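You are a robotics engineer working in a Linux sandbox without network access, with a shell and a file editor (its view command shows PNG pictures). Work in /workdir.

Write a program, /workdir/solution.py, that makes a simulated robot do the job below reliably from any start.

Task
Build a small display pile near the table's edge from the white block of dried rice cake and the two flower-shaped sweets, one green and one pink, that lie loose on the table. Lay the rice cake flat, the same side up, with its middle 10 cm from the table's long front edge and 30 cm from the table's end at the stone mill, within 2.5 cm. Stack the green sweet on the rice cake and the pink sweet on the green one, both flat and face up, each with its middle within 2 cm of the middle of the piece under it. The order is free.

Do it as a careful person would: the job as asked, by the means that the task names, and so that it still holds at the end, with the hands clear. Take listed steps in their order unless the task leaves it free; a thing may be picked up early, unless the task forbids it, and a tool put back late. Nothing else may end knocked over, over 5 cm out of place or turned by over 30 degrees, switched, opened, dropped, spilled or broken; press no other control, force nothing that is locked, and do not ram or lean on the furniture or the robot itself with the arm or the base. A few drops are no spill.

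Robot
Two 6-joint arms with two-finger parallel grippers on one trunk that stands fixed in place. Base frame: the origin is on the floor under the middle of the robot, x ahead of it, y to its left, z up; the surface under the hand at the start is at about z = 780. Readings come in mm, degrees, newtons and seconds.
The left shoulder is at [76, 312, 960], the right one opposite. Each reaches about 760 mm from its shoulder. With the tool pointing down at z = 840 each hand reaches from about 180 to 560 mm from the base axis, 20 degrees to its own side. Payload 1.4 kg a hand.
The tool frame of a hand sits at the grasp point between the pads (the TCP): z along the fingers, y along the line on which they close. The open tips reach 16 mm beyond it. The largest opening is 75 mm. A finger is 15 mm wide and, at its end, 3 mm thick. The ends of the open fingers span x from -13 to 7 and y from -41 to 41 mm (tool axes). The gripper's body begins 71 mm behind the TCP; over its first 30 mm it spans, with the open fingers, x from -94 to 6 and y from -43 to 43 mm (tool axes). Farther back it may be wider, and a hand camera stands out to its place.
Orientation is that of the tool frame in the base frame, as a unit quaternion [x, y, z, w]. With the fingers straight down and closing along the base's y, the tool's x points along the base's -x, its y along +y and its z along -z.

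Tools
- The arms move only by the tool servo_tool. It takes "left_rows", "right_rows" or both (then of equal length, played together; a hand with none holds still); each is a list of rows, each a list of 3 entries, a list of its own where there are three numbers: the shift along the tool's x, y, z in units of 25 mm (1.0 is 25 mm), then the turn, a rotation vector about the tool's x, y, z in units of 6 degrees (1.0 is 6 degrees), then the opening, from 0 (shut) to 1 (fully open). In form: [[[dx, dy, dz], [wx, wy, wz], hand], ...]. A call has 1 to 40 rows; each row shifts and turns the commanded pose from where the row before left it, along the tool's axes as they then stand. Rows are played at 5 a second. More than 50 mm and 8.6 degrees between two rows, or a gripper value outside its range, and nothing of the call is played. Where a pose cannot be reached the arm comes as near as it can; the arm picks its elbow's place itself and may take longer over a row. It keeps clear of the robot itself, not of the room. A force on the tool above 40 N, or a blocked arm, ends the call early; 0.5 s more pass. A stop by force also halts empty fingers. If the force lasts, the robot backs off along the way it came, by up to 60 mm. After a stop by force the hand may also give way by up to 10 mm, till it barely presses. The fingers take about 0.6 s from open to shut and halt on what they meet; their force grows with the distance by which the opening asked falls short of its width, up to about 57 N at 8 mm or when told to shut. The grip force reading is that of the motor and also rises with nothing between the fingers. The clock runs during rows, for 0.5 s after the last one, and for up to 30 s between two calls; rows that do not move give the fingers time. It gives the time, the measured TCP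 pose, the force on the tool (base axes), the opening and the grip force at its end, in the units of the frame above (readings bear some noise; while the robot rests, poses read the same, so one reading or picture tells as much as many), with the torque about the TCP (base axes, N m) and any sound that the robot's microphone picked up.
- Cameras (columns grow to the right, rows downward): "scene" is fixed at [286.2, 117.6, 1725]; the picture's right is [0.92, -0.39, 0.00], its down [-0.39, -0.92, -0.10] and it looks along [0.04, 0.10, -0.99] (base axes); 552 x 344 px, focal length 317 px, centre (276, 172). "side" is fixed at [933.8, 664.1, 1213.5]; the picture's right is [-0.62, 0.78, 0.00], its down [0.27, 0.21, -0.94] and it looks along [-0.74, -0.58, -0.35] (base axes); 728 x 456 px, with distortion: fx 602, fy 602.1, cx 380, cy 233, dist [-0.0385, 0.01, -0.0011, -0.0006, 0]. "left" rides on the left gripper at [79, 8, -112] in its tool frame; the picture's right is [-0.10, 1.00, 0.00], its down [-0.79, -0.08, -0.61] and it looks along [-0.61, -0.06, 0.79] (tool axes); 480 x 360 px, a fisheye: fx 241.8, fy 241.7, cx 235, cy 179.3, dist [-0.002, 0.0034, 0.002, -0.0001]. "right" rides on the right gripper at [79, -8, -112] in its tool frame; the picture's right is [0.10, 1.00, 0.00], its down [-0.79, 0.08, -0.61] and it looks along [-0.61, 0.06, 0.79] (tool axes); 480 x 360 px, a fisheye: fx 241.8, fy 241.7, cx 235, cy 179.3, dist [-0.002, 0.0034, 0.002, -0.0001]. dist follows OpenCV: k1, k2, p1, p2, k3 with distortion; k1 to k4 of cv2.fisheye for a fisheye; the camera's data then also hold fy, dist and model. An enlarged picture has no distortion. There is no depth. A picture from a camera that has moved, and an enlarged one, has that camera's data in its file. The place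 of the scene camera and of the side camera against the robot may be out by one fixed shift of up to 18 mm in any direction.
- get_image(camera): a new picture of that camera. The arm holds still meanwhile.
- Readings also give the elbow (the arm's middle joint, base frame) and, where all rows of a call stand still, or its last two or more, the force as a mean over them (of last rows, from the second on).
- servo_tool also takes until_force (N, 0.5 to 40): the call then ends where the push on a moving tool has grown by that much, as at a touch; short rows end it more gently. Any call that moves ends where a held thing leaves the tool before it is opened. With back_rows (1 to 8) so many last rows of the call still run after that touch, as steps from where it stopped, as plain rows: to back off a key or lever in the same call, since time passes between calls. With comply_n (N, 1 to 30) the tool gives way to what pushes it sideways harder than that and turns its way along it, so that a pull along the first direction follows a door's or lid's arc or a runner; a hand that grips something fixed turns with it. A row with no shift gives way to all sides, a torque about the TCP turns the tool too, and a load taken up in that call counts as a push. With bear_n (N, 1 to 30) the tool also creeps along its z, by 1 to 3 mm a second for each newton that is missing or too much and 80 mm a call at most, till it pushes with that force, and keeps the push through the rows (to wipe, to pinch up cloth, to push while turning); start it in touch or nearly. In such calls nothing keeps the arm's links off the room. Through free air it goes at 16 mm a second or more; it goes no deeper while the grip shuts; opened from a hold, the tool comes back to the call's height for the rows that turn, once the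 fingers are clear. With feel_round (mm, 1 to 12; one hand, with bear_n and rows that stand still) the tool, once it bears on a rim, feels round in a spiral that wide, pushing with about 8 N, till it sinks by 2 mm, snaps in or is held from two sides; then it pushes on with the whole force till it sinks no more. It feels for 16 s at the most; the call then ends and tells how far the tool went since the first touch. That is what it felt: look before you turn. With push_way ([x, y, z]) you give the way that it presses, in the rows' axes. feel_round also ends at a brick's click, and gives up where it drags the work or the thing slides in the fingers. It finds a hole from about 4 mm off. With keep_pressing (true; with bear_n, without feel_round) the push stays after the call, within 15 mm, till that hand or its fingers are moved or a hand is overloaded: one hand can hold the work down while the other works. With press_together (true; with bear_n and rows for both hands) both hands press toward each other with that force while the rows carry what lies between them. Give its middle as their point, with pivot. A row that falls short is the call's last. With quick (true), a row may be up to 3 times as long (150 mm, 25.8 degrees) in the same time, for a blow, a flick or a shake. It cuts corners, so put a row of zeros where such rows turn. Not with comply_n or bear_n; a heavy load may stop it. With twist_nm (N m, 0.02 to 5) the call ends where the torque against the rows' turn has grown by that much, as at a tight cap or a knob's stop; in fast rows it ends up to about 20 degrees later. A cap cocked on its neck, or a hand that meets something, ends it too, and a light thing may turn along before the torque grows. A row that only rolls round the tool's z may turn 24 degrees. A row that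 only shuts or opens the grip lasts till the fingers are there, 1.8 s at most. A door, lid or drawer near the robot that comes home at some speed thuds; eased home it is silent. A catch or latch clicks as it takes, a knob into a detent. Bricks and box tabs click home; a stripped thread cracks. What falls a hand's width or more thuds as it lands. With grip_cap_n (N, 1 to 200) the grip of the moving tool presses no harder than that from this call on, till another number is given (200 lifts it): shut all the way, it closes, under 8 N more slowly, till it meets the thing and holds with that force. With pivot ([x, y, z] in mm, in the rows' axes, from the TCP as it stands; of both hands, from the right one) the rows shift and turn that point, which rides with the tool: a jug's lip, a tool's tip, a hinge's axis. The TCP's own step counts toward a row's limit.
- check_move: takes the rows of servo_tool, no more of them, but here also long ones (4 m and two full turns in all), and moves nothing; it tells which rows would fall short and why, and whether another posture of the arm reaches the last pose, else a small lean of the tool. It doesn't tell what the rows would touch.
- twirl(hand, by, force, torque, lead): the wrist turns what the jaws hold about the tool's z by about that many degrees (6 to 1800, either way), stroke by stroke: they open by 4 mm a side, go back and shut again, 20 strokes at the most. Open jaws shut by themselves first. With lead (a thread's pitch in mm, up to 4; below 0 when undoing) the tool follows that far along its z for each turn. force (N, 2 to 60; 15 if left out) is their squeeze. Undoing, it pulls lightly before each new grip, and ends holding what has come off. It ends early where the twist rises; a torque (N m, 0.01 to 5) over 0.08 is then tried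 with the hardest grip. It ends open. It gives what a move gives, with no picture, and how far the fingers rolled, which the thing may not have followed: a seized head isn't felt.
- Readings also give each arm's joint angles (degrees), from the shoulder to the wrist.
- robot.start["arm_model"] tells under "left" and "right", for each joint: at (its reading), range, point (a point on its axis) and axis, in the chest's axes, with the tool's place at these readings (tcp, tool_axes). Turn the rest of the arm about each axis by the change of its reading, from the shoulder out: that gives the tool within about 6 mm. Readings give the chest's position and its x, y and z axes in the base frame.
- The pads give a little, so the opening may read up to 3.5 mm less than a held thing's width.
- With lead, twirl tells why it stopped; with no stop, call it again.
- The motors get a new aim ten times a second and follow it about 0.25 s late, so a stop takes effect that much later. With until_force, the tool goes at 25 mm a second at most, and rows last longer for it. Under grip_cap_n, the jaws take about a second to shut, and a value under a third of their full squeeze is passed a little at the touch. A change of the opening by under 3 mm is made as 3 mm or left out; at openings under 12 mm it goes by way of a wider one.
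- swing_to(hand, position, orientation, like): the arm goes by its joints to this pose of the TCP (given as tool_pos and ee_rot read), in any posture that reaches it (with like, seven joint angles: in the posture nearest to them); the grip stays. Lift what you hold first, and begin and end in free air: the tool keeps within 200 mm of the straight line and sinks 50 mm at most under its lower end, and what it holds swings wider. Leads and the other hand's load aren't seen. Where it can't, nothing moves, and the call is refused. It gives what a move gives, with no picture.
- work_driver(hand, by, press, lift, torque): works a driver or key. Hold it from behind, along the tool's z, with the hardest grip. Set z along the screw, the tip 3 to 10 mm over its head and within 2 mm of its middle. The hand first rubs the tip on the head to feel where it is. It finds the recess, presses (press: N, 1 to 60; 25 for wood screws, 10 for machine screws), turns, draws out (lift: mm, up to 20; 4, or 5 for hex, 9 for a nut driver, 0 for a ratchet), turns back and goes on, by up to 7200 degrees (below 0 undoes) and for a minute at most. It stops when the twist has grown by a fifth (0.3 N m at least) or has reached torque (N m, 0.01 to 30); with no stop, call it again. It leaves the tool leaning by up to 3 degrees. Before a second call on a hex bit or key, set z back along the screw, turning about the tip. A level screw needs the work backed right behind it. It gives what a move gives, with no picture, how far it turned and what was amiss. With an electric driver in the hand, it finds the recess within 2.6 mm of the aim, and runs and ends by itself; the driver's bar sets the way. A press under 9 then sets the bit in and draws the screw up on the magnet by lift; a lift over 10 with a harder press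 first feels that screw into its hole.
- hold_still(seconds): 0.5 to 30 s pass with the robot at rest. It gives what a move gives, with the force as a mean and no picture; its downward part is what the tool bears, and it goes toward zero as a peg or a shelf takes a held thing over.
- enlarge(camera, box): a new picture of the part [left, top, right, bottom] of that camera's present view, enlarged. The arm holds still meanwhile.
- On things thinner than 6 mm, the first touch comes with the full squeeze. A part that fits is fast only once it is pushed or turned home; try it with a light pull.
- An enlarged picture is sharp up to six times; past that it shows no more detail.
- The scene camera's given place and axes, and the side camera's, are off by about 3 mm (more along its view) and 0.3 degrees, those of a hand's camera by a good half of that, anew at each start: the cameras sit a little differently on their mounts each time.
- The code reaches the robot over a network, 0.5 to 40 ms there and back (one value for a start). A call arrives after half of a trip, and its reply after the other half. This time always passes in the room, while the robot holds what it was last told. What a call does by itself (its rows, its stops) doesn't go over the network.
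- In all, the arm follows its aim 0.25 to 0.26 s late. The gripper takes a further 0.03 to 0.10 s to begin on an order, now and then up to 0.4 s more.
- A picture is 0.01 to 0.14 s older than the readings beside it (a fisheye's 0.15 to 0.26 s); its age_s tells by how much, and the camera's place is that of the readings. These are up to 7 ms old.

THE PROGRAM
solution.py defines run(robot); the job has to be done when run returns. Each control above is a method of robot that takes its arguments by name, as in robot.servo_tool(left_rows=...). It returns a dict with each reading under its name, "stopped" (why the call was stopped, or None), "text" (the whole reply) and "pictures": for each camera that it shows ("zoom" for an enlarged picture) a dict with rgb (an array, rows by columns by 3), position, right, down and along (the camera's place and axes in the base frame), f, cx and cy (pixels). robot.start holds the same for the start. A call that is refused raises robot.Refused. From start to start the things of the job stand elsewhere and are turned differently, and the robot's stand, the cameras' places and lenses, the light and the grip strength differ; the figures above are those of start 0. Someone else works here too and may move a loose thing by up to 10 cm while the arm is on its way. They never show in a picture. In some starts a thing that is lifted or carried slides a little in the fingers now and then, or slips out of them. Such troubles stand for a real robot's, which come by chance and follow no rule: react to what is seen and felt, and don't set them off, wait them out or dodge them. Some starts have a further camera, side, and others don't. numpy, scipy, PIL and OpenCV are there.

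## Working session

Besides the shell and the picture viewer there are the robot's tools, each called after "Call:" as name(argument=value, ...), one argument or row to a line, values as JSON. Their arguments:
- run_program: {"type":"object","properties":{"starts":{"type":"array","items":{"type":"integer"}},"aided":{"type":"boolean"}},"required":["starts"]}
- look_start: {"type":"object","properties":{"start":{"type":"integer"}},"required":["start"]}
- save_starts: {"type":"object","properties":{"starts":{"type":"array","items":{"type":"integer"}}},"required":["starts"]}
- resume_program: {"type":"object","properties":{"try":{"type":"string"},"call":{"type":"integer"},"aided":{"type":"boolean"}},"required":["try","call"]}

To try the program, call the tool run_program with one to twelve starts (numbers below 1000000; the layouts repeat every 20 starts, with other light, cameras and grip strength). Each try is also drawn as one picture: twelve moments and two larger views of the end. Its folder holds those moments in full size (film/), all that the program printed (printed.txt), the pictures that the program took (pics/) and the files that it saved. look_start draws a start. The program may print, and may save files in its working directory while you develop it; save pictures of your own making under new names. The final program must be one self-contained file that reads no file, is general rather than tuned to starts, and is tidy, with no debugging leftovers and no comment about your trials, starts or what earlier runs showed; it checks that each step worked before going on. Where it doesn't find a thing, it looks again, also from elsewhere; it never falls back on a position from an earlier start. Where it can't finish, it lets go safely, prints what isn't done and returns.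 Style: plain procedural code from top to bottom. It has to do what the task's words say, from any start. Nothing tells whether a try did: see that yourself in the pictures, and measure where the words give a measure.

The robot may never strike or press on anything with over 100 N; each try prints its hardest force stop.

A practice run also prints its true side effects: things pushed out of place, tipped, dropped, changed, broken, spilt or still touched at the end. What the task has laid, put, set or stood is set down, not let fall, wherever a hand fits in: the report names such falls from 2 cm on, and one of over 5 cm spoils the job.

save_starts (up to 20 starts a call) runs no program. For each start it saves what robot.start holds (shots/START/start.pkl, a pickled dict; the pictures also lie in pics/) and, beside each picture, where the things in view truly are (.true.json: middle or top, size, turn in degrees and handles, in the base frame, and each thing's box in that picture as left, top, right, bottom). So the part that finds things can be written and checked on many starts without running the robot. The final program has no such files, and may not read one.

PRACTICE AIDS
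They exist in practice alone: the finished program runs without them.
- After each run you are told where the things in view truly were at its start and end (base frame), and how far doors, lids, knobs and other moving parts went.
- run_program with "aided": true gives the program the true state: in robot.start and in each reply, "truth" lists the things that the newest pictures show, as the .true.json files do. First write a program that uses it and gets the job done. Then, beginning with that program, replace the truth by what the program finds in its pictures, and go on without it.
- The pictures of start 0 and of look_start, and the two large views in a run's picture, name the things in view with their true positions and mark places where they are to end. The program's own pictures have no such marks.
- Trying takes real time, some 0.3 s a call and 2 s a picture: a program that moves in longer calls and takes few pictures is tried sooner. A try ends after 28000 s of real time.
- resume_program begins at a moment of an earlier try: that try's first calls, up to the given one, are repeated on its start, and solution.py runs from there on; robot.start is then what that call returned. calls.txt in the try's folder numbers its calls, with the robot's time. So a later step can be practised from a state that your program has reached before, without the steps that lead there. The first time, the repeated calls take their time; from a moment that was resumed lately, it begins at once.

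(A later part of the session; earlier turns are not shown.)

```bash
cd /workdir; cat > summ.py <<'E'
import pickle,json,numpy as np,cv2,sys
for i in range(20):
    s=pickle.load(open(f'shots/{i}/start.pkl','rb'))
    print('---',i,list(s['pictures']),s['left_tool_pos'],s['right_tool_pos'],s['chest position'],s['chest axes'][0])
    p=s['pictures']['scene'];print('  scene',p['position'],p['along'],p['right'],p['f'],p['rgb'].shape,p.get('dist'))
    if 'side' in s['pictures']:
        p=s['pictures']['side'];print('  side',p['position'],p['along'],p['f'],p['rgb'].shape)
    t=json.load(open(f'shots/{i}/pics/000_scene.true.json'))
    for x in t['things']:
        if any(k in x['name'] for k in('rice cake','sweet','strip')): print('  ',x['name'],x.get('centre',x.get('top')),x['size'],x['yaw'],x.get('box'))
    print('  ',[(x['name'],x.get('centre')) for x in t['things'] if not any(k in x['name'] for k in('rice cake','sweet','strip','lid'))])
E
python3 summ.py
python3 - <<'E'
import pickle,numpy as np,cv2
ims=[]
for i in range(20):
    s=pickle.load(open(f'/workdir/shots/{i}/start.pkl','rb'))
    im=s['pictures']['scene']['rgb'][:,:,::-1].copy()
    im=cv2.resize(im,(552,344))
    cv2.putText(im,str(i),(5,25),0,1,(0,255,255),2)
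    ims.append(im)
for k in range(0,20,9):
    x=ims[k:k+9]
    while len(x)%3: x.append(x[0]*0)
    cv2.imwrite(f'/workdir/pics/m{k}.png',np.vstack([np.hstack(x[j:j+3]) for j in range(0,len(x),3)]))
E
```

```text
--- 0 ['scene', 'right', 'left', 'side'] [323.2, 526.8, 952.6] [307.9, -126.1, 952.1] [-0.3, 0.1, 960.0] [1.0, -0.0002, 0.0]
  scene [ 286.2  117.6 1725. ] [ 0.0404  0.0956 -0.9946] [ 0.9212 -0.389   0.    ] 317.1 (344, 552, 3) None
  side [ 933.8  664.1 1213.5] [-0.7358 -0.5823 -0.3458] 602.0 (456, 728, 3)
   dried rice cake [491.0, 127.0, 787.0] [60.0, 40.0, 15.0] 112.0 [325, 160, 349, 184]
   table front strip [460.0, 380.0, 780.0] [1400.0, 240.0] -90.0 None
   pressed sugar sweet [529.0, -61.0, 786.0] [31.0, 32.0, 13.0] 80.0 [369, 221, 381, 232]
   pressed sugar sweet [505.0, 36.0, 786.0] [31.0, 32.0, 13.0] 40.0 [348, 194, 359, 205]
   [('wooden paddle', [625.0, 382.0, 784.0]), ('soybean tin', [680.0, -70.0, 822.0]), ('matcha tin', [705.0, 460.0, 822.0]), ('soybean flour tin', [680.0, -280.0, 822.0])]
--- 1 ['scene', 'right', 'left', 'side'] [308.7, 129.4, 977.3] [344.5, -192.4, 951.3] [0.2, 0.0, 960.0] [1.0, -0.0002, 0.0]
  scene [ 147.1   19.4 1603.6] [ 0.1721 -0.0991 -0.9801] [-0.4991 -0.8665  0.    ] 403.5 (344, 552, 3) None
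  side [ 784.   417.3 1082.9] [-0.7313 -0.6372 -0.2435] 602.0 (456, 728, 3)
   dried rice cake [337.0, 60.0, 787.0] [60.0, 40.0, 15.0] 106.0 [198, 157, 232, 191]
   table front strip [410.0, 280.0, 780.0] [1400.0, 240.0] -90.0 None
   pressed sugar sweet [474.0, -27.0, 786.0] [31.0, 32.0, 13.0] -83.0 [212, 92, 227, 108]
   pressed sugar sweet [343.0, -20.0, 786.0] [31.0, 32.0, 13.0] -137.0 [239, 145, 255, 161]
   [('soybean tin', [630.0, -170.0, 822.0]), ('teaspoon', [565.0, 80.0, 787.0]), ('wooden paddle', [575.0, 282.0, 784.0]), ('soybean flour tin', [630.0, -380.0, 822.0]), ('kitchen timer dial', [660.0, 190.0, 828.0]), ('kitchen timer', [660.0, 190.0, 797.0]), ('matcha tin', [655.0, 360.0, 822.0])]
--- 2 ['scene', 'right', 'left', 'side'] [314.9, 108.1, 990.5] [284.7, -172.8, 993.4] [0.1, -0.0, 959.9] [1.0, -0.0002, 0.0]
  scene [ 573.9 -162.3 1611.9] [-0.3445  0.1511 -0.9265] [0.4017 0.9158 0.    ] 372.0 (344, 552, 3) None
  side [ 831.7  422.1 1213.2] [-0.655  -0.6374 -0.4057] 602.0 (456, 728, 3)
   dried rice cake [336.0, 22.0, 787.0] [60.0, 40.0, 15.0] 90.0 [289, 178, 320, 204]
   table front strip [460.0, 330.0, 780.0] [1400.0, 240.0] -90.0 None
   pressed sugar sweet [555.0, -95.0, 786.0] [31.0, 32.0, 13.0] -13.0 [292, 295, 308, 312]
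   pressed sugar sweet [437.0, -12.0, 786.0] [31.0, 32.0, 13.0] 162.0 [303, 229, 318, 244]
   [('teaspoon', [615.0, 130.0, 787.0]), ('wooden paddle', [625.0, 332.0, 784.0]), ('soybean tin', [680.0, -120.0, 822.0]), ('kitchen timer dial', [710.0, 240.0, 828.0])]
--- 3 ['scene', 'right', 'left', 'side'] [313.4, 240.3, 1021.4] [270.2, -39.4, 951.5] [-0.1, 0.1, 959.9] [1.0, -0.0002, 0.0]
  scene [ 392.2  198.4 1643.1] [-0.0875 -0.2087 -0.9741] [-0.9222  0.3867  0.    ] 412.3 (344, 552, 3) None
  side [1036.7  -58.3 1050.9] [-0.9584  0.1938 -0.2097] 602.0 (456, 728, 3)
   dried rice cake [521.0, 207.0, 787.0] [60.0, 40.0, 15.0] -140.0 [206, 280, 237, 318]
   table front strip [460.0, 380.0, 780.0] [1400.0, 240.0] -90.0 None
   pressed sugar sweet [552.0, 53.0, 786.0] [31.0, 32.0, 13.0] -15.0 [173, 225, 189, 241]
   pressed sugar sweet [340.0, 149.0, 786.0] [31.0, 32.0, 13.0] -179.0 [285, 228, 301, 244]
   [('teaspoon', [615.0, 180.0, 787.0]), ('wooden paddle', [625.0, 382.0, 784.0]), ('soybean tin', [680.0, -70.0, 822.0]), ('kitchen timer dial', [710.0, 290.0, 828.0])]
--- 4 ['scene', 'right', 'left', 'side'] [260.3, 80.5, 1008.4] [361.0, -158.6, 951.7] [-0.1, -0.1, 960.0] [1.0, -0.0002, 0.0]
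  scene [ 468.8  220.  1593.4] [-0.1622 -0.378  -0.9115] [-0.919   0.3943  0.    ] 452.1 (344, 552, 3) None
  side [1007.3  -29.7 1088.2] [-0.9627  0.0344 -0.2685] 602.0 (456, 728, 3)
   dried rice cake [360.0, 138.0, 787.0] [60.0, 40.0, 15.0] 80.0 [300, 283, 332, 324]
   table front strip [410.0, 280.0, 780.0] [1400.0, 240.0] -90.0 None
   pressed sugar sweet [502.0, -26.0, 786.0] [31.0, 32.0, 13.0] 49.0 [198, 240, 216, 258]
   pressed sugar sweet [386.0, -37.0, 786.0] [31.0, 32.0, 13.0] -138.0 [255, 212, 272, 230]
   [('soybean tin', [630.0, -170.0, 822.0]), ('teaspoon', [565.0, 80.0, 787.0]), ('soybean flour tin', [630.0, -380.0, 822.0]), ('wooden paddle', [575.0, 282.0, 784.0]), ('small dish', [758.0, -280.0, 792.0]), ('induction plate heat dial', [739.0, 40.0, 817.0]), ('kitchen timer dial', [660.0, 190.0, 828.0])]
--- 5 ['scene', 'right', 'left', 'side'] [321.7, 85.2, 952.5] [297.9, -151.7, 998.7] [-0.1, 0.0, 960.0] [1.0, -0.0002, 0.0]
  scene [ 134.   -20.6 1605.4] [ 0.1563 -0.0326 -0.9872] [-0.204 -0.979  0.   ] 433.8 (344, 552, 3) None
  side [ 587.4 -602.1 1065.2] [-0.515   0.8267 -0.2266] 602.0 (456, 728, 3)
   dried rice cake [317.0, 81.0, 787.0] [60.0, 40.0, 15.0] -128.0 [187, 136, 225, 168]
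   table front strip [360.0, 280.0, 780.0] [1400.0, 240.0] -90.0 None
   pressed sugar sweet [418.0, 31.0, 786.0] [31.0, 32.0, 13.0] -58.0 [216, 90, 230, 107]
   pressed sugar sweet [387.0, -108.0, 786.0] [31.0, 32.0, 13.0] 152.0 [286, 90, 302, 107]
   [('teaspoon', [515.0, 80.0, 787.0]), ('wooden paddle', [525.0, 282.0, 784.0]), ('kitchen timer dial', [610.0, 190.0, 828.0]), ('soybean tin', [580.0, -170.0, 822.0]), ('kitchen timer', [610.0, 190.0, 797.0]), ('induction plate heat dial', [689.0, 40.0, 817.0]), ('soybean flour tin', [580.0, -380.0, 822.0]), ('matcha tin', [605.0, 360.0, 822.0])]
--- 6 ['scene', 'right', 'left', 'side'] [310.0, 121.8, 952.3] [314.6, -108.8, 951.8] [-0.0, 0.1, 960.0] [1.0, 0.0, 0.0]
  scene [ 652.5  129.  1897.7] [-0.3896 -0.0861 -0.917 ] [-0.2158  0.9764  0.    ] 472.6 (344, 552, 3) None
  side [1216.8  178.7 1326.4] [-0.8993 -0.1575 -0.408 ] 602.0 (456, 728, 3)
   dried rice cake [369.0, 133.0, 787.0] [60.0, 40.0, 15.0] 164.0 [295, 244, 321, 271]
   table front strip [360.0, 330.0, 780.0] [1400.0, 240.0] -90.0 None
   pressed sugar sweet [440.0, 2.0, 786.0] [31.0, 32.0, 13.0] -162.0 [240, 266, 254, 281]
   pressed sugar sweet [320.0, -49.0, 786.0] [31.0, 32.0, 13.0] -178.0 [232, 214, 245, 228]
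   [('teaspoon', [515.0, 130.0, 787.0]), ('soybean tin', [580.0, -120.0, 822.0]), ('wooden paddle', [525.0, 332.0, 784.0]), ('kitchen timer dial', [610.0, 240.0, 828.0]), ('kitchen timer', [610.0, 240.0, 797.0]), ('soybean flour tin', [580.0, -330.0, 822.0]), ('induction plate heat dial', [689.0, 90.0, 817.0]), ('matcha tin', [605.0, 410.0, 822.0]), ('small dish', [708.0, -230.0, 792.0])]
--- 7 ['scene', 'right', 'left', 'side'] [256.3, 467.2, 1008.5] [260.5, -78.0, 993.8] [0.1, 0.0, 960.1] [1.0, -0.0002, 0.0]
  scene [ 468.1   71.3 1721.8] [-0.2119  0.0134 -0.9772] [0.0629 0.998  0.    ] 445.6 (344, 552, 3) None
  side [ 858.2 -368.7 1199.2] [-0.7522  0.5095 -0.4179] 602.0 (456, 728, 3)
   dried rice cake [422.0, 169.0, 787.0] [60.0, 40.0, 15.0] -13.0 [314, 220, 337, 252]
   table front strip [410.0, 330.0, 780.0] [1400.0, 240.0] -90.0 None
   pressed sugar sweet [483.0, -12.0, 786.0] [31.0, 32.0, 13.0] 142.0 [231, 265, 247, 281]
   pressed sugar sweet [460.0, 49.0, 786.0] [31.0, 32.0, 13.0] -28.0 [261, 250, 276, 266]
   [('soybean tin', [630.0, -120.0, 822.0]), ('teaspoon', [565.0, 130.0, 787.0]), ('wooden paddle', [575.0, 332.0, 784.0]), ('kitchen scale tare button', [632.0, 510.0, 799.0]), ('matcha tin', [655.0, 410.0, 822.0])]
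--- 8 ['scene', 'right', 'left', 'side'] [368.8, 256.4, 954.9] [266.8, -68.6, 995.9] [-0.0, -0.2, 960.0] [1.0, -0.0002, 0.0]
  scene [  65.    40.9 1613.3] [ 0.2711  0.0069 -0.9625] [ 0.0254 -0.9997  0.    ] 411.5 (344, 552, 3) None
  side [ 856.5  271.5 1191.2] [-0.8603 -0.2843 -0.4231] 602.0 (456, 728, 3)
   dried rice cake [293.0, 203.0, 787.0] [60.0, 40.0, 15.0] -71.0 [180, 163, 213, 190]
   table front strip [360.0, 380.0, 780.0] [1400.0, 240.0] -90.0 None
   pressed sugar sweet [427.0, 69.0, 786.0] [31.0, 32.0, 13.0] 169.0 [256, 111, 270, 126]
   pressed sugar sweet [279.0, 2.0, 786.0] [31.0, 32.0, 13.0] -119.0 [285, 178, 300, 194]
   [('teaspoon', [515.0, 180.0, 787.0]), ('wooden paddle', [525.0, 382.0, 784.0]), ('kitchen timer dial', [610.0, 290.0, 828.0]), ('kitchen timer', [610.0, 290.0, 797.0]), ('matcha tin', [605.0, 460.0, 822.0]), ('soybean tin', [580.0, -70.0, 822.0]), ('induction plate heat dial', [689.0, 140.0, 817.0]), ('kitchen scale tare button', [582.0, 560.0, 799.0]), ('soybean flour tin', [580.0, -280.0, 822.0])]
--- 9 ['scene', 'right', 'left', 'side'] [288.8, 165.9, 1017.6] [265.1, -61.7, 977.1] [-0.1, 0.0, 960.3] [1.0, -0.0002, 0.0]
  scene [ 564.6  -52.2 1607.6] [-0.3217  0.1698 -0.9315] [0.4668 0.8844 0.    ] 444.5 (344, 552, 3) None
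  side [ 992.5 -204.3 1113.7] [-0.9045  0.3021 -0.3012] 602.0 (456, 728, 3)
   dried rice cake [391.0, 187.0, 787.0] [60.0, 40.0, 15.0] 42.0 [330, 180, 366, 210]
   table front strip [460.0, 330.0, 780.0] [1400.0, 240.0] -90.0 None
   pressed sugar sweet [550.0, 99.0, 786.0] [31.0, 32.0, 13.0] -121.0 [342, 281, 361, 300]
   pressed sugar sweet [366.0, 88.0, 786.0] [31.0, 32.0, 13.0] 117.0 [288, 199, 305, 216]
   [('teaspoon', [615.0, 130.0, 787.0]), ('wooden paddle', [625.0, 332.0, 784.0])]
--- 10 ['scene', 'right', 'left', 'side'] [361.5, 159.6, 952.1] [346.5, -191.6, 974.3] [0.2, 0.1, 959.9] [1.0, -0.0002, 0.0]
  scene [ 206.3 -221.5 1583.7] [-0.0152  0.3426 -0.9394] [0.999  0.0444 0.    ] 472.6 (344, 552, 3) None
  side [ 747.4  347.2 1081.3] [-0.7797 -0.574  -0.2499] 602.0 (456, 728, 3)
   dried rice cake [260.0, 99.0, 787.0] [60.0, 40.0, 15.0] -34.0 [296, 143, 335, 179]
   table front strip [360.0, 330.0, 780.0] [1400.0, 240.0] -90.0 None
   pressed sugar sweet [375.0, -5.0, 786.0] [31.0, 32.0, 13.0] 86.0 [371, 210, 391, 230]
   pressed sugar sweet [248.0, 20.0, 786.0] [31.0, 32.0, 13.0] 172.0 [299, 193, 318, 212]
   [('teaspoon', [515.0, 130.0, 787.0]), ('wooden paddle', [525.0, 332.0, 784.0]), ('kitchen timer dial', [610.0, 240.0, 828.0]), ('soybean tin', [580.0, -120.0, 822.0]), ('kitchen timer', [610.0, 240.0, 797.0]), ('soybean flour tin', [580.0, -330.0, 822.0]), ('induction plate heat dial', [689.0, 90.0, 817.0]), ('matcha tin', [605.0, 410.0, 822.0]), ('small dish', [708.0, -230.0, 792.0])]
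--- 11 ['scene', 'right', 'left', 'side'] [344.1, 196.3, 951.2] [316.8, -100.7, 975.8] [0.2, 0.1, 959.9] [1.0, 0.0, 0.0]
  scene [ 132.  -127.9 1589.7] [ 0.0949  0.2545 -0.9624] [ 0.937  -0.3493  0.    ] 472.6 (344, 552, 3) None
  side [  43.1  682.6 1087.1] [ 0.2328 -0.9442 -0.2328] 602.0 (456, 728, 3)
   dried rice cake [325.0, 133.0, 787.0] [60.0, 40.0, 15.0] 91.0 [318, 108, 352, 146]
   table front strip [360.0, 380.0, 780.0] [1400.0, 240.0] -90.0 None
   pressed sugar sweet [375.0, 51.0, 786.0] [31.0, 32.0, 13.0] -82.0 [369, 148, 387, 167]
   pressed sugar sweet [248.0, 38.0, 786.0] [31.0, 32.0, 13.0] 133.0 [306, 180, 325, 199]
   [('teaspoon', [515.0, 180.0, 787.0]), ('wooden paddle', [525.0, 382.0, 784.0]), ('kitchen timer dial', [610.0, 290.0, 828.0]), ('soybean tin', [580.0, -70.0, 822.0]), ('kitchen timer', [610.0, 290.0, 797.0]), ('soybean flour tin', [580.0, -280.0, 822.0]), ('induction plate heat dial', [689.0, 140.0, 817.0]), ('matcha tin', [605.0, 460.0, 822.0]), ('small dish', [708.0, -180.0, 792.0])]
--- 12 ['scene', 'right', 'left', 'side'] [361.8, 210.8, 951.9] [356.5, -167.4, 951.4] [0.3, 0.1, 960.1] [1.0, -0.0002, 0.0]
  scene [ 222.7 -132.  1637.3] [ 0.0789  0.17   -0.9823] [ 0.907 -0.421  0.   ] 437.0 (344, 552, 3) None
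  side [ 982.5 -225.1 1152.8] [-0.8656  0.3473 -0.3608] 602.0 (456, 728, 3)
   dried rice cake [419.0, 202.0, 787.0] [60.0, 40.0, 15.0] -102.0 [277, 46, 302, 79]
   table front strip [410.0, 330.0, 780.0] [1400.0, 240.0] -90.0 None
   pressed sugar sweet [533.0, 2.0, 786.0] [31.0, 32.0, 13.0] 68.0 [374, 116, 391, 133]
   pressed sugar sweet [386.0, 6.0, 786.0] [31.0, 32.0, 13.0] -39.0 [308, 145, 324, 161]
   [('teaspoon', [565.0, 130.0, 787.0]), ('wooden paddle', [575.0, 332.0, 784.0]), ('soybean tin', [630.0, -120.0, 822.0]), ('kitchen timer dial', [660.0, 240.0, 828.0]), ('kitchen timer', [660.0, 240.0, 797.0]), ('soybean flour tin', [630.0, -330.0, 822.0]), ('matcha tin', [655.0, 410.0, 822.0]), ('induction plate heat dial', [739.0, 90.0, 817.0]), ('kitchen scale tare button', [632.0, 510.0, 799.0])]
--- 13 ['scene', 'right', 'left', 'side'] [356.5, 479.5, 951.1] [353.6, -230.8, 992.9] [0.0, 0.1, 959.9] [1.0, 0.0, 0.0]
  scene [ 273.7   74.3 1731.7] [ 0.1086  0.0435 -0.9931] [ 0.3717 -0.9284  0.    ] 322.3 (344, 552, 3) None
  side [ 982.8  472.6 1155.7] [-0.8675 -0.4078 -0.2848] 602.0 (456, 728, 3)
   dried rice cake [420.0, 22.0, 787.0] [60.0, 40.0, 15.0] 16.0 [304, 164, 320, 185]
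   table front strip [410.0, 330.0, 780.0] [1400.0, 240.0] -90.0 None
   pressed sugar sweet [500.0, -92.0, 786.0] [31.0, 32.0, 13.0] -4.0 [352, 158, 364, 169]
   pressed sugar sweet [334.0, -57.0, 786.0] [31.0, 32.0, 13.0] 100.0 [321, 206, 333, 217]
   [('kitchen scale tare button', [632.0, 511.0, 799.0]), ('wooden paddle', [575.0, 332.0, 784.0]), ('matcha tin', [655.0, 410.0, 822.0]), ('soybean flour tin', [630.0, -330.0, 822.0]), ('soybean tin', [630.0, -120.0, 822.0]), ('kitchen scale', [715.0, 570.0, 789.0]), ('kitchen timer dial', [660.0, 240.0, 828.0]), ('kitchen timer', [660.0, 240.0, 797.0])]
--- 14 ['scene', 'right', 'left', 'side'] [262.2, 72.6, 1006.8] [306.0, -128.5, 991.9] [0.1, 0.0, 960.1] [1.0, -0.0002, 0.0]
  scene [ 684.3   38.3 1929.5] [-0.3569 -0.0572 -0.9324] [-0.1582  0.9874  0.    ] 472.6 (344, 552, 3) None
  side [ 821.9 -418.3 1196. ] [-0.7401  0.5166 -0.4305] 602.0 (456, 728, 3)
   dried rice cake [316.0, 127.0, 787.0] [60.0, 40.0, 15.0] 131.0 [323, 191, 351, 216]
   table front strip [410.0, 280.0, 780.0] [1400.0, 240.0] -90.0 None
   pressed sugar sweet [510.0, -32.0, 786.0] [31.0, 32.0, 13.0] 97.0 [254, 262, 267, 276]
   pressed sugar sweet [361.0, 27.0, 786.0] [31.0, 32.0, 13.0] 79.0 [288, 208, 301, 221]
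   [('soybean tin', [630.0, -170.0, 822.0]), ('teaspoon', [565.0, 80.0, 787.0]), ('wooden paddle', [575.0, 282.0, 784.0]), ('kitchen timer dial', [660.0, 190.0, 828.0])]
--- 15 ['scene', 'right', 'left', 'side'] [307.8, 129.5, 951.8] [305.4, -137.0, 1018.7] [0.1, 0.1, 960.0] [1.0, -0.0002, 0.0]
  scene [ 510.8  133.2 1985.4] [-0.2381 -0.131  -0.9624] [-0.482   0.8762  0.    ] 472.6 (344, 552, 3) None
  side [ 940.1   25.9 1199.5] [-0.9016 -0.0134 -0.4323] 602.0 (456, 728, 3)
   dried rice cake [407.0, 151.0, 787.0] [60.0, 40.0, 15.0] 59.0 [287, 252, 312, 281]
   table front strip [360.0, 330.0, 780.0] [1400.0, 240.0] -90.0 None
   pressed sugar sweet [467.0, -80.0, 786.0] [31.0, 32.0, 13.0] 37.0 [202, 236, 215, 249]
   pressed sugar sweet [269.0, 16.0, 786.0] [31.0, 32.0, 13.0] -159.0 [273, 187, 285, 200]
   [('teaspoon', [515.0, 130.0, 787.0]), ('wooden paddle', [525.0, 332.0, 784.0]), ('kitchen timer dial', [610.0, 240.0, 828.0]), ('soybean tin', [580.0, -120.0, 822.0]), ('kitchen timer', [610.0, 240.0, 797.0]), ('soybean flour tin', [580.0, -330.0, 822.0]), ('induction plate heat dial', [689.0, 90.0, 817.0]), ('matcha tin', [605.0, 410.0, 822.0])]
--- 16 ['scene', 'right', 'left', 'side'] [335.7, 211.9, 977.9] [318.1, -106.2, 952.0] [-0.1, -0.1, 960.0] [1.0, -0.0002, 0.0]
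  scene [ 553.1   15.6 1606.8] [-0.3314 -0.011  -0.9434] [-0.0331  0.9995  0.    ] 472.6 (344, 552, 3) None
  side [ 856.5 -411.  1067. ] [-0.7846  0.5855 -0.2039] 602.0 (456, 728, 3)
   dried rice cake [403.0, 211.0, 787.0] [60.0, 40.0, 15.0] 133.0 [366, 236, 407, 269]
   table front strip [460.0, 330.0, 780.0] [1400.0, 240.0] -90.0 None
   pressed sugar sweet [472.0, 80.0, 786.0] [31.0, 32.0, 13.0] 56.0 [300, 277, 319, 297]
   pressed sugar sweet [415.0, 99.0, 786.0] [31.0, 32.0, 13.0] -119.0 [314, 244, 332, 264]
   [('teaspoon', [615.0, 130.0, 787.0]), ('wooden paddle', [625.0, 332.0, 784.0]), ('soybean tin', [680.0, -120.0, 822.0]), ('kitchen timer dial', [710.0, 240.0, 828.0]), ('kitchen timer', [710.0, 240.0, 797.0]), ('soybean flour tin', [680.0, -330.0, 822.0]), ('matcha tin', [705.0, 410.0, 822.0])]
--- 17 ['scene', 'right', 'left', 'side'] [357.6, 165.6, 951.6] [307.3, -127.2, 951.5] [-0.1, -0.2, 959.9] [1.0, -0.0002, 0.0]
  scene [ 196.5  127.5 1628.2] [ 0.0554 -0.2243 -0.9729] [-0.9709 -0.2397  0.    ] 468.3 (344, 552, 3) None
  side [ 890.3  -30.6 1166.5] [-0.9181  0.0387 -0.3945] 602.0 (456, 728, 3)
   dried rice cake [257.0, 144.0, 787.0] [60.0, 40.0, 15.0] -81.0 [231, 268, 257, 306]
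   table front strip [360.0, 280.0, 780.0] [1400.0, 240.0] -90.0 None
   pressed sugar sweet [419.0, -1.0, 786.0] [31.0, 32.0, 13.0] 132.0 [169, 176, 188, 194]
   pressed sugar sweet [277.0, 58.0, 786.0] [31.0, 32.0, 13.0] -104.0 [237, 228, 255, 246]
   [('teaspoon', [515.0, 80.0, 787.0]), ('wooden paddle', [525.0, 282.0, 784.0]), ('kitchen timer dial', [610.0, 190.0, 828.0]), ('kitchen timer', [610.0, 190.0, 797.0]), ('soybean tin', [580.0, -170.0, 822.0]), ('matcha tin', [605.0, 360.0, 822.0]), ('induction plate heat dial', [689.0, 40.0, 817.0]), ('soybean flour tin', [580.0, -380.0, 822.0]), ('kitchen scale tare button', [582.0, 460.0, 799.0])]
--- 18 ['scene', 'right', 'left', 'side'] [288.5, 165.2, 1021.7] [319.7, -86.2, 951.9] [0.2, -0.1, 959.9] [1.0, -0.0002, 0.0]
  scene [ 531.4   15.8 1575.4] [-0.4024  0.0457 -0.9143] [0.1129 0.9936 0.    ] 448.8 (344, 552, 3) None
  side [ 934.6   22.5 1074.1] [-0.9695  0.0216 -0.2441] 602.0 (456, 728, 3)
   dried rice cake [386.0, 186.0, 787.0] [60.0, 40.0, 15.0] -26.0 [349, 241, 381, 281]
   table front strip [410.0, 330.0, 780.0] [1400.0, 240.0] -90.0 None
   pressed sugar sweet [426.0, 95.0, 786.0] [31.0, 32.0, 13.0] 137.0 [307, 282, 326, 301]
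   pressed sugar sweet [301.0, 87.0, 786.0] [31.0, 32.0, 13.0] -114.0 [294, 211, 312, 229]
   [('soybean tin', [630.0, -120.0, 822.0]), ('teaspoon', [565.0, 130.0, 787.0]), ('wooden paddle', [575.0, 332.0, 784.0]), ('soybean flour tin', [630.0, -330.0, 822.0]), ('kitchen timer dial', [660.0, 240.0, 828.0]), ('kitchen timer', [660.0, 240.0, 797.0])]
--- 19 ['scene', 'right', 'left', 'side'] [356.3, 241.7, 951.4] [318.9, -100.7, 977.2] [0.0, -0.1, 959.9] [1.0, -0.0002, 0.0]
  scene [ 158.    61.9 1602.9] [ 0.1404 -0.0051 -0.9901] [-0.0361 -0.9993  0.    ] 468.5 (344, 552, 3) None
  side [ 864.2  138.9 1177.5] [-0.904  -0.1099 -0.4132] 602.0 (456, 728, 3)
   dried rice cake [321.0, 224.0, 787.0] [60.0, 40.0, 15.0] 19.0 [172, 132, 205, 171]
   table front strip [410.0, 380.0, 780.0] [1400.0, 240.0] -90.0 None
   pressed sugar sweet [396.0, 31.0, 786.0] [31.0, 32.0, 13.0] -105.0 [286, 99, 304, 117]
   pressed sugar sweet [316.0, 4.0, 786.0] [31.0, 32.0, 13.0] -121.0 [302, 141, 321, 160]
   [('teaspoon', [565.0, 180.0, 787.0]), ('wooden paddle', [575.0, 382.0, 784.0]), ('kitchen timer dial', [660.0, 290.0, 828.0]), ('kitchen timer', [660.0, 290.0, 797.0]), ('soybean tin', [630.0, -70.0, 822.0]), ('soybean flour tin', [630.0, -280.0, 822.0]), ('matcha tin', [655.0, 460.0, 822.0]), ('induction plate heat dial', [739.0, 140.0, 817.0]), ('kitchen scale tare button', [632.0, 560.0, 799.0])]
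```

View /workdir/pics/m0.png

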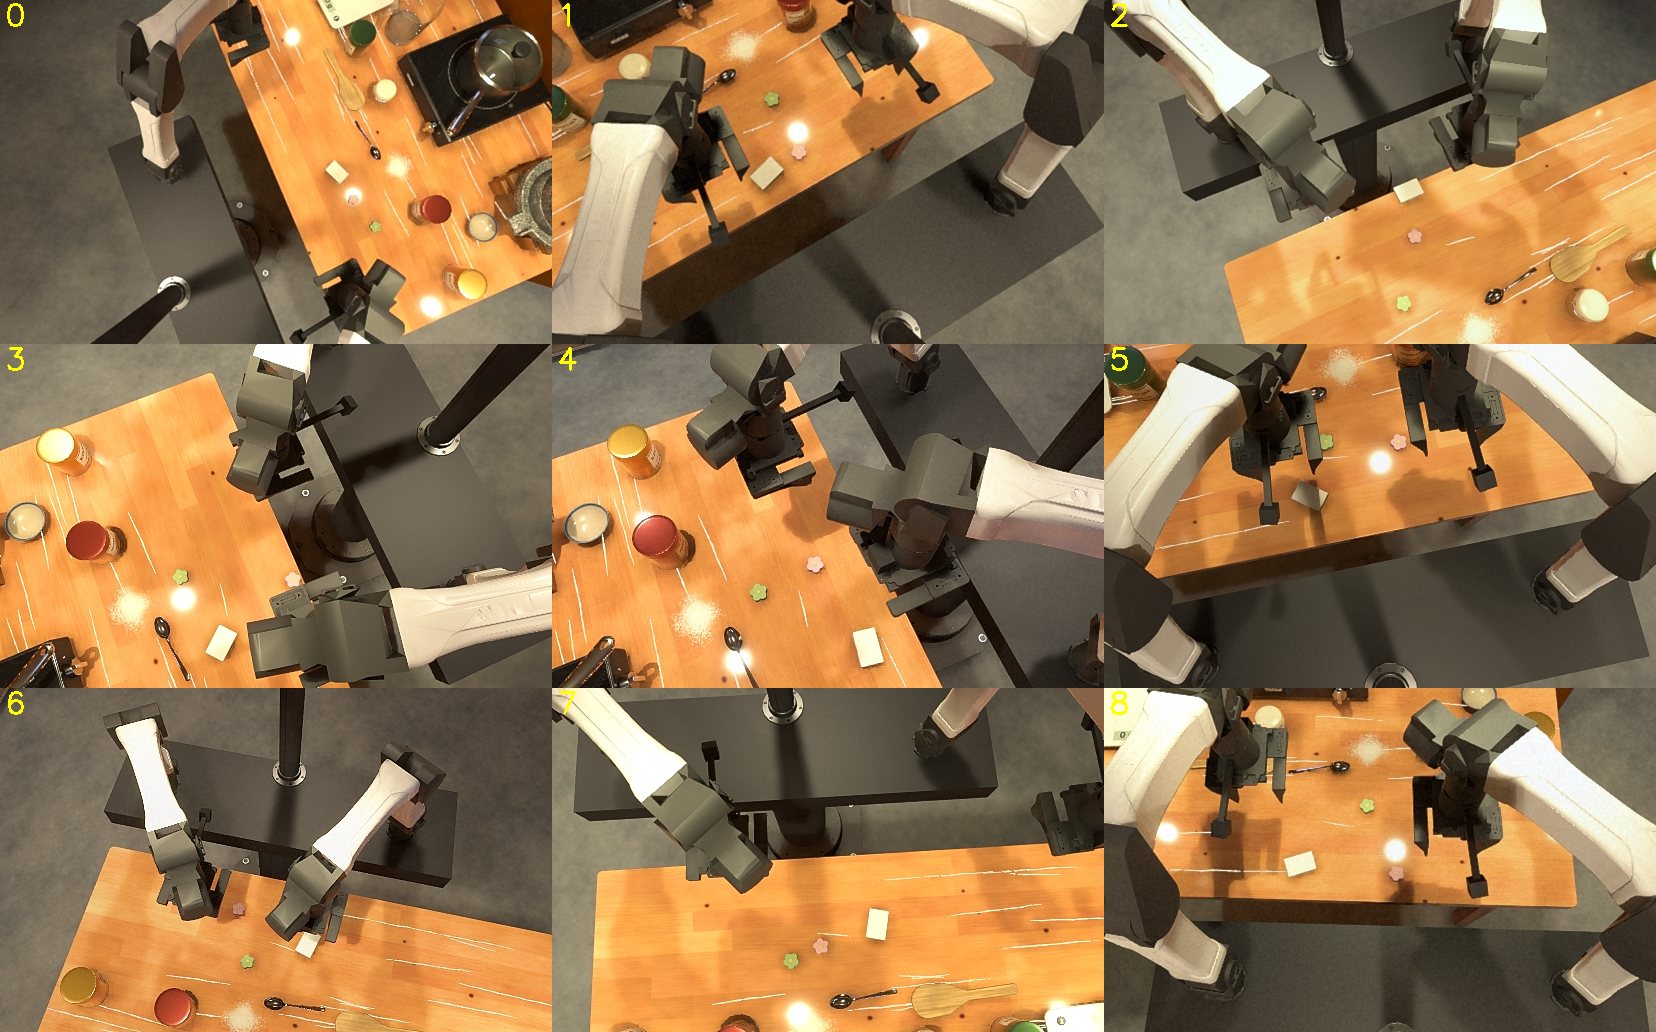

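View /workdir/pics/m9.png

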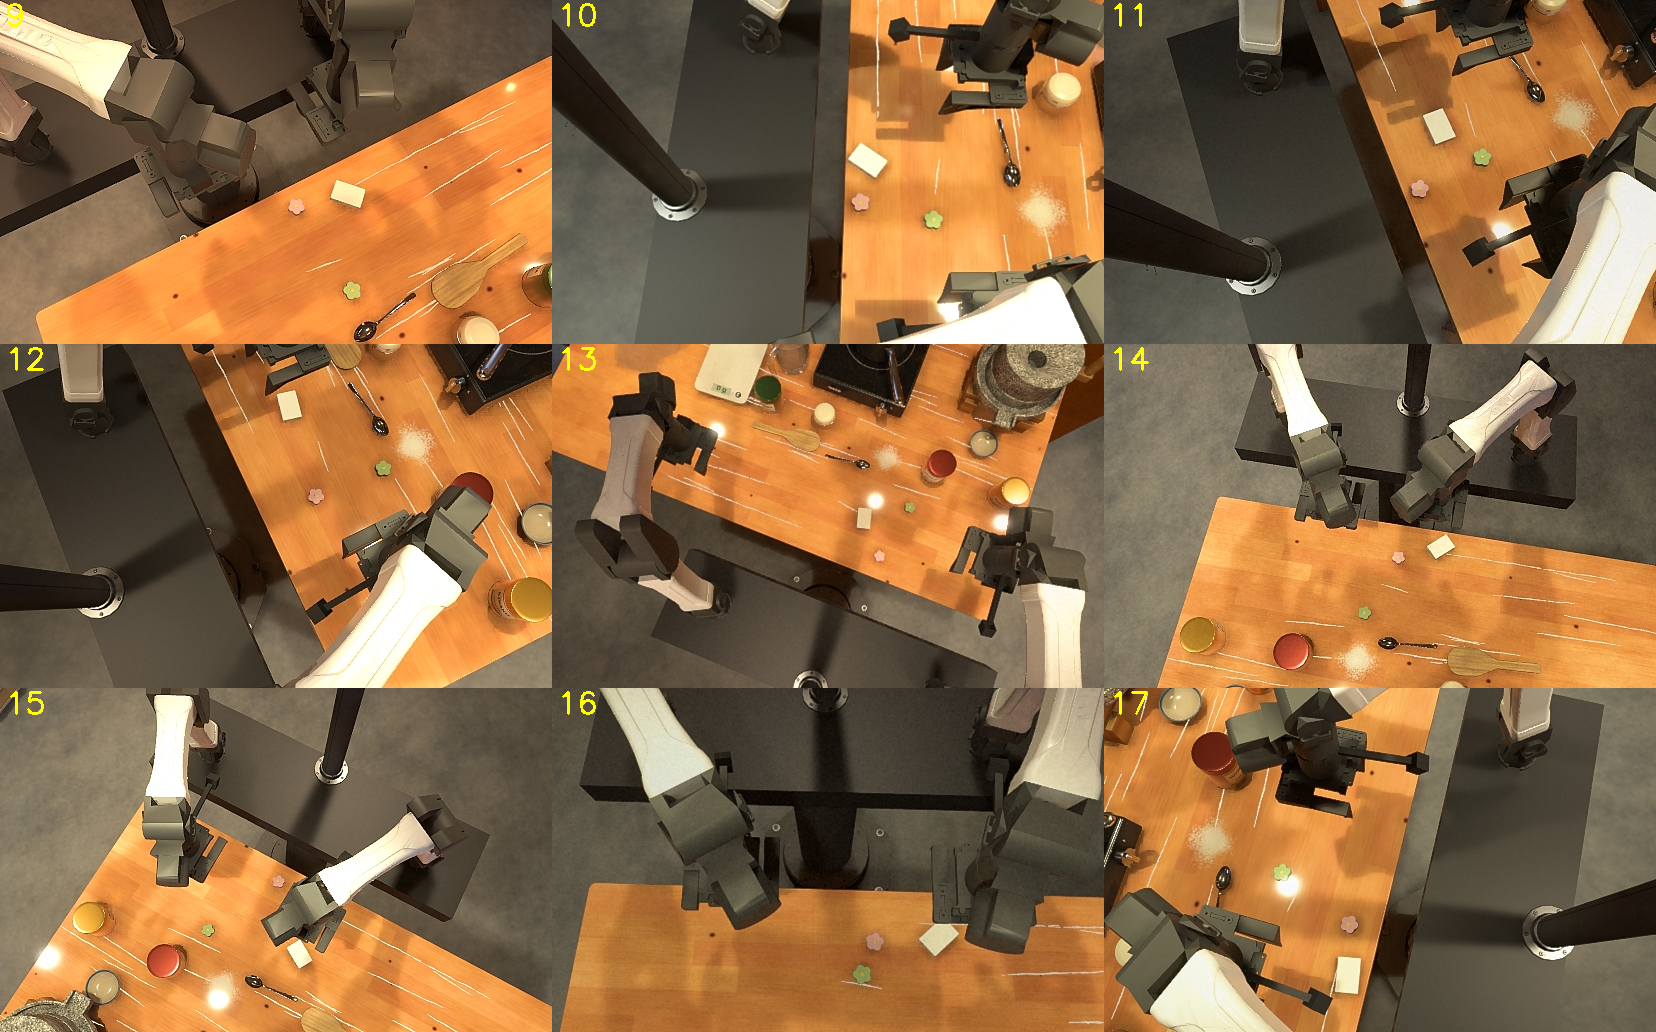

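```bash
cd /workdir; python3 - <<'E'
import pickle,numpy as np,cv2
for cam,sz in (('side',(485,304)),('right',(400,300))):
  ims=[]
  for i in range(20):
    s=pickle.load(open(f'/workdir/shots/{i}/start.pkl','rb'))
    im=s['pictures'][cam]['rgb'][:,:,::-1].copy()
    im=cv2.resize(im,sz,interpolation=cv2.INTER_AREA)
    cv2.putText(im,str(i),(5,25),0,1,(0,255,255),2)
    ims.append(im)
  cv2.imwrite(f'/workdir/pics/m{cam}.png',np.vstack([np.hstack(ims[j:j+4]) for j in range(0,20,4)]))
E
```

```text
(no output)
```

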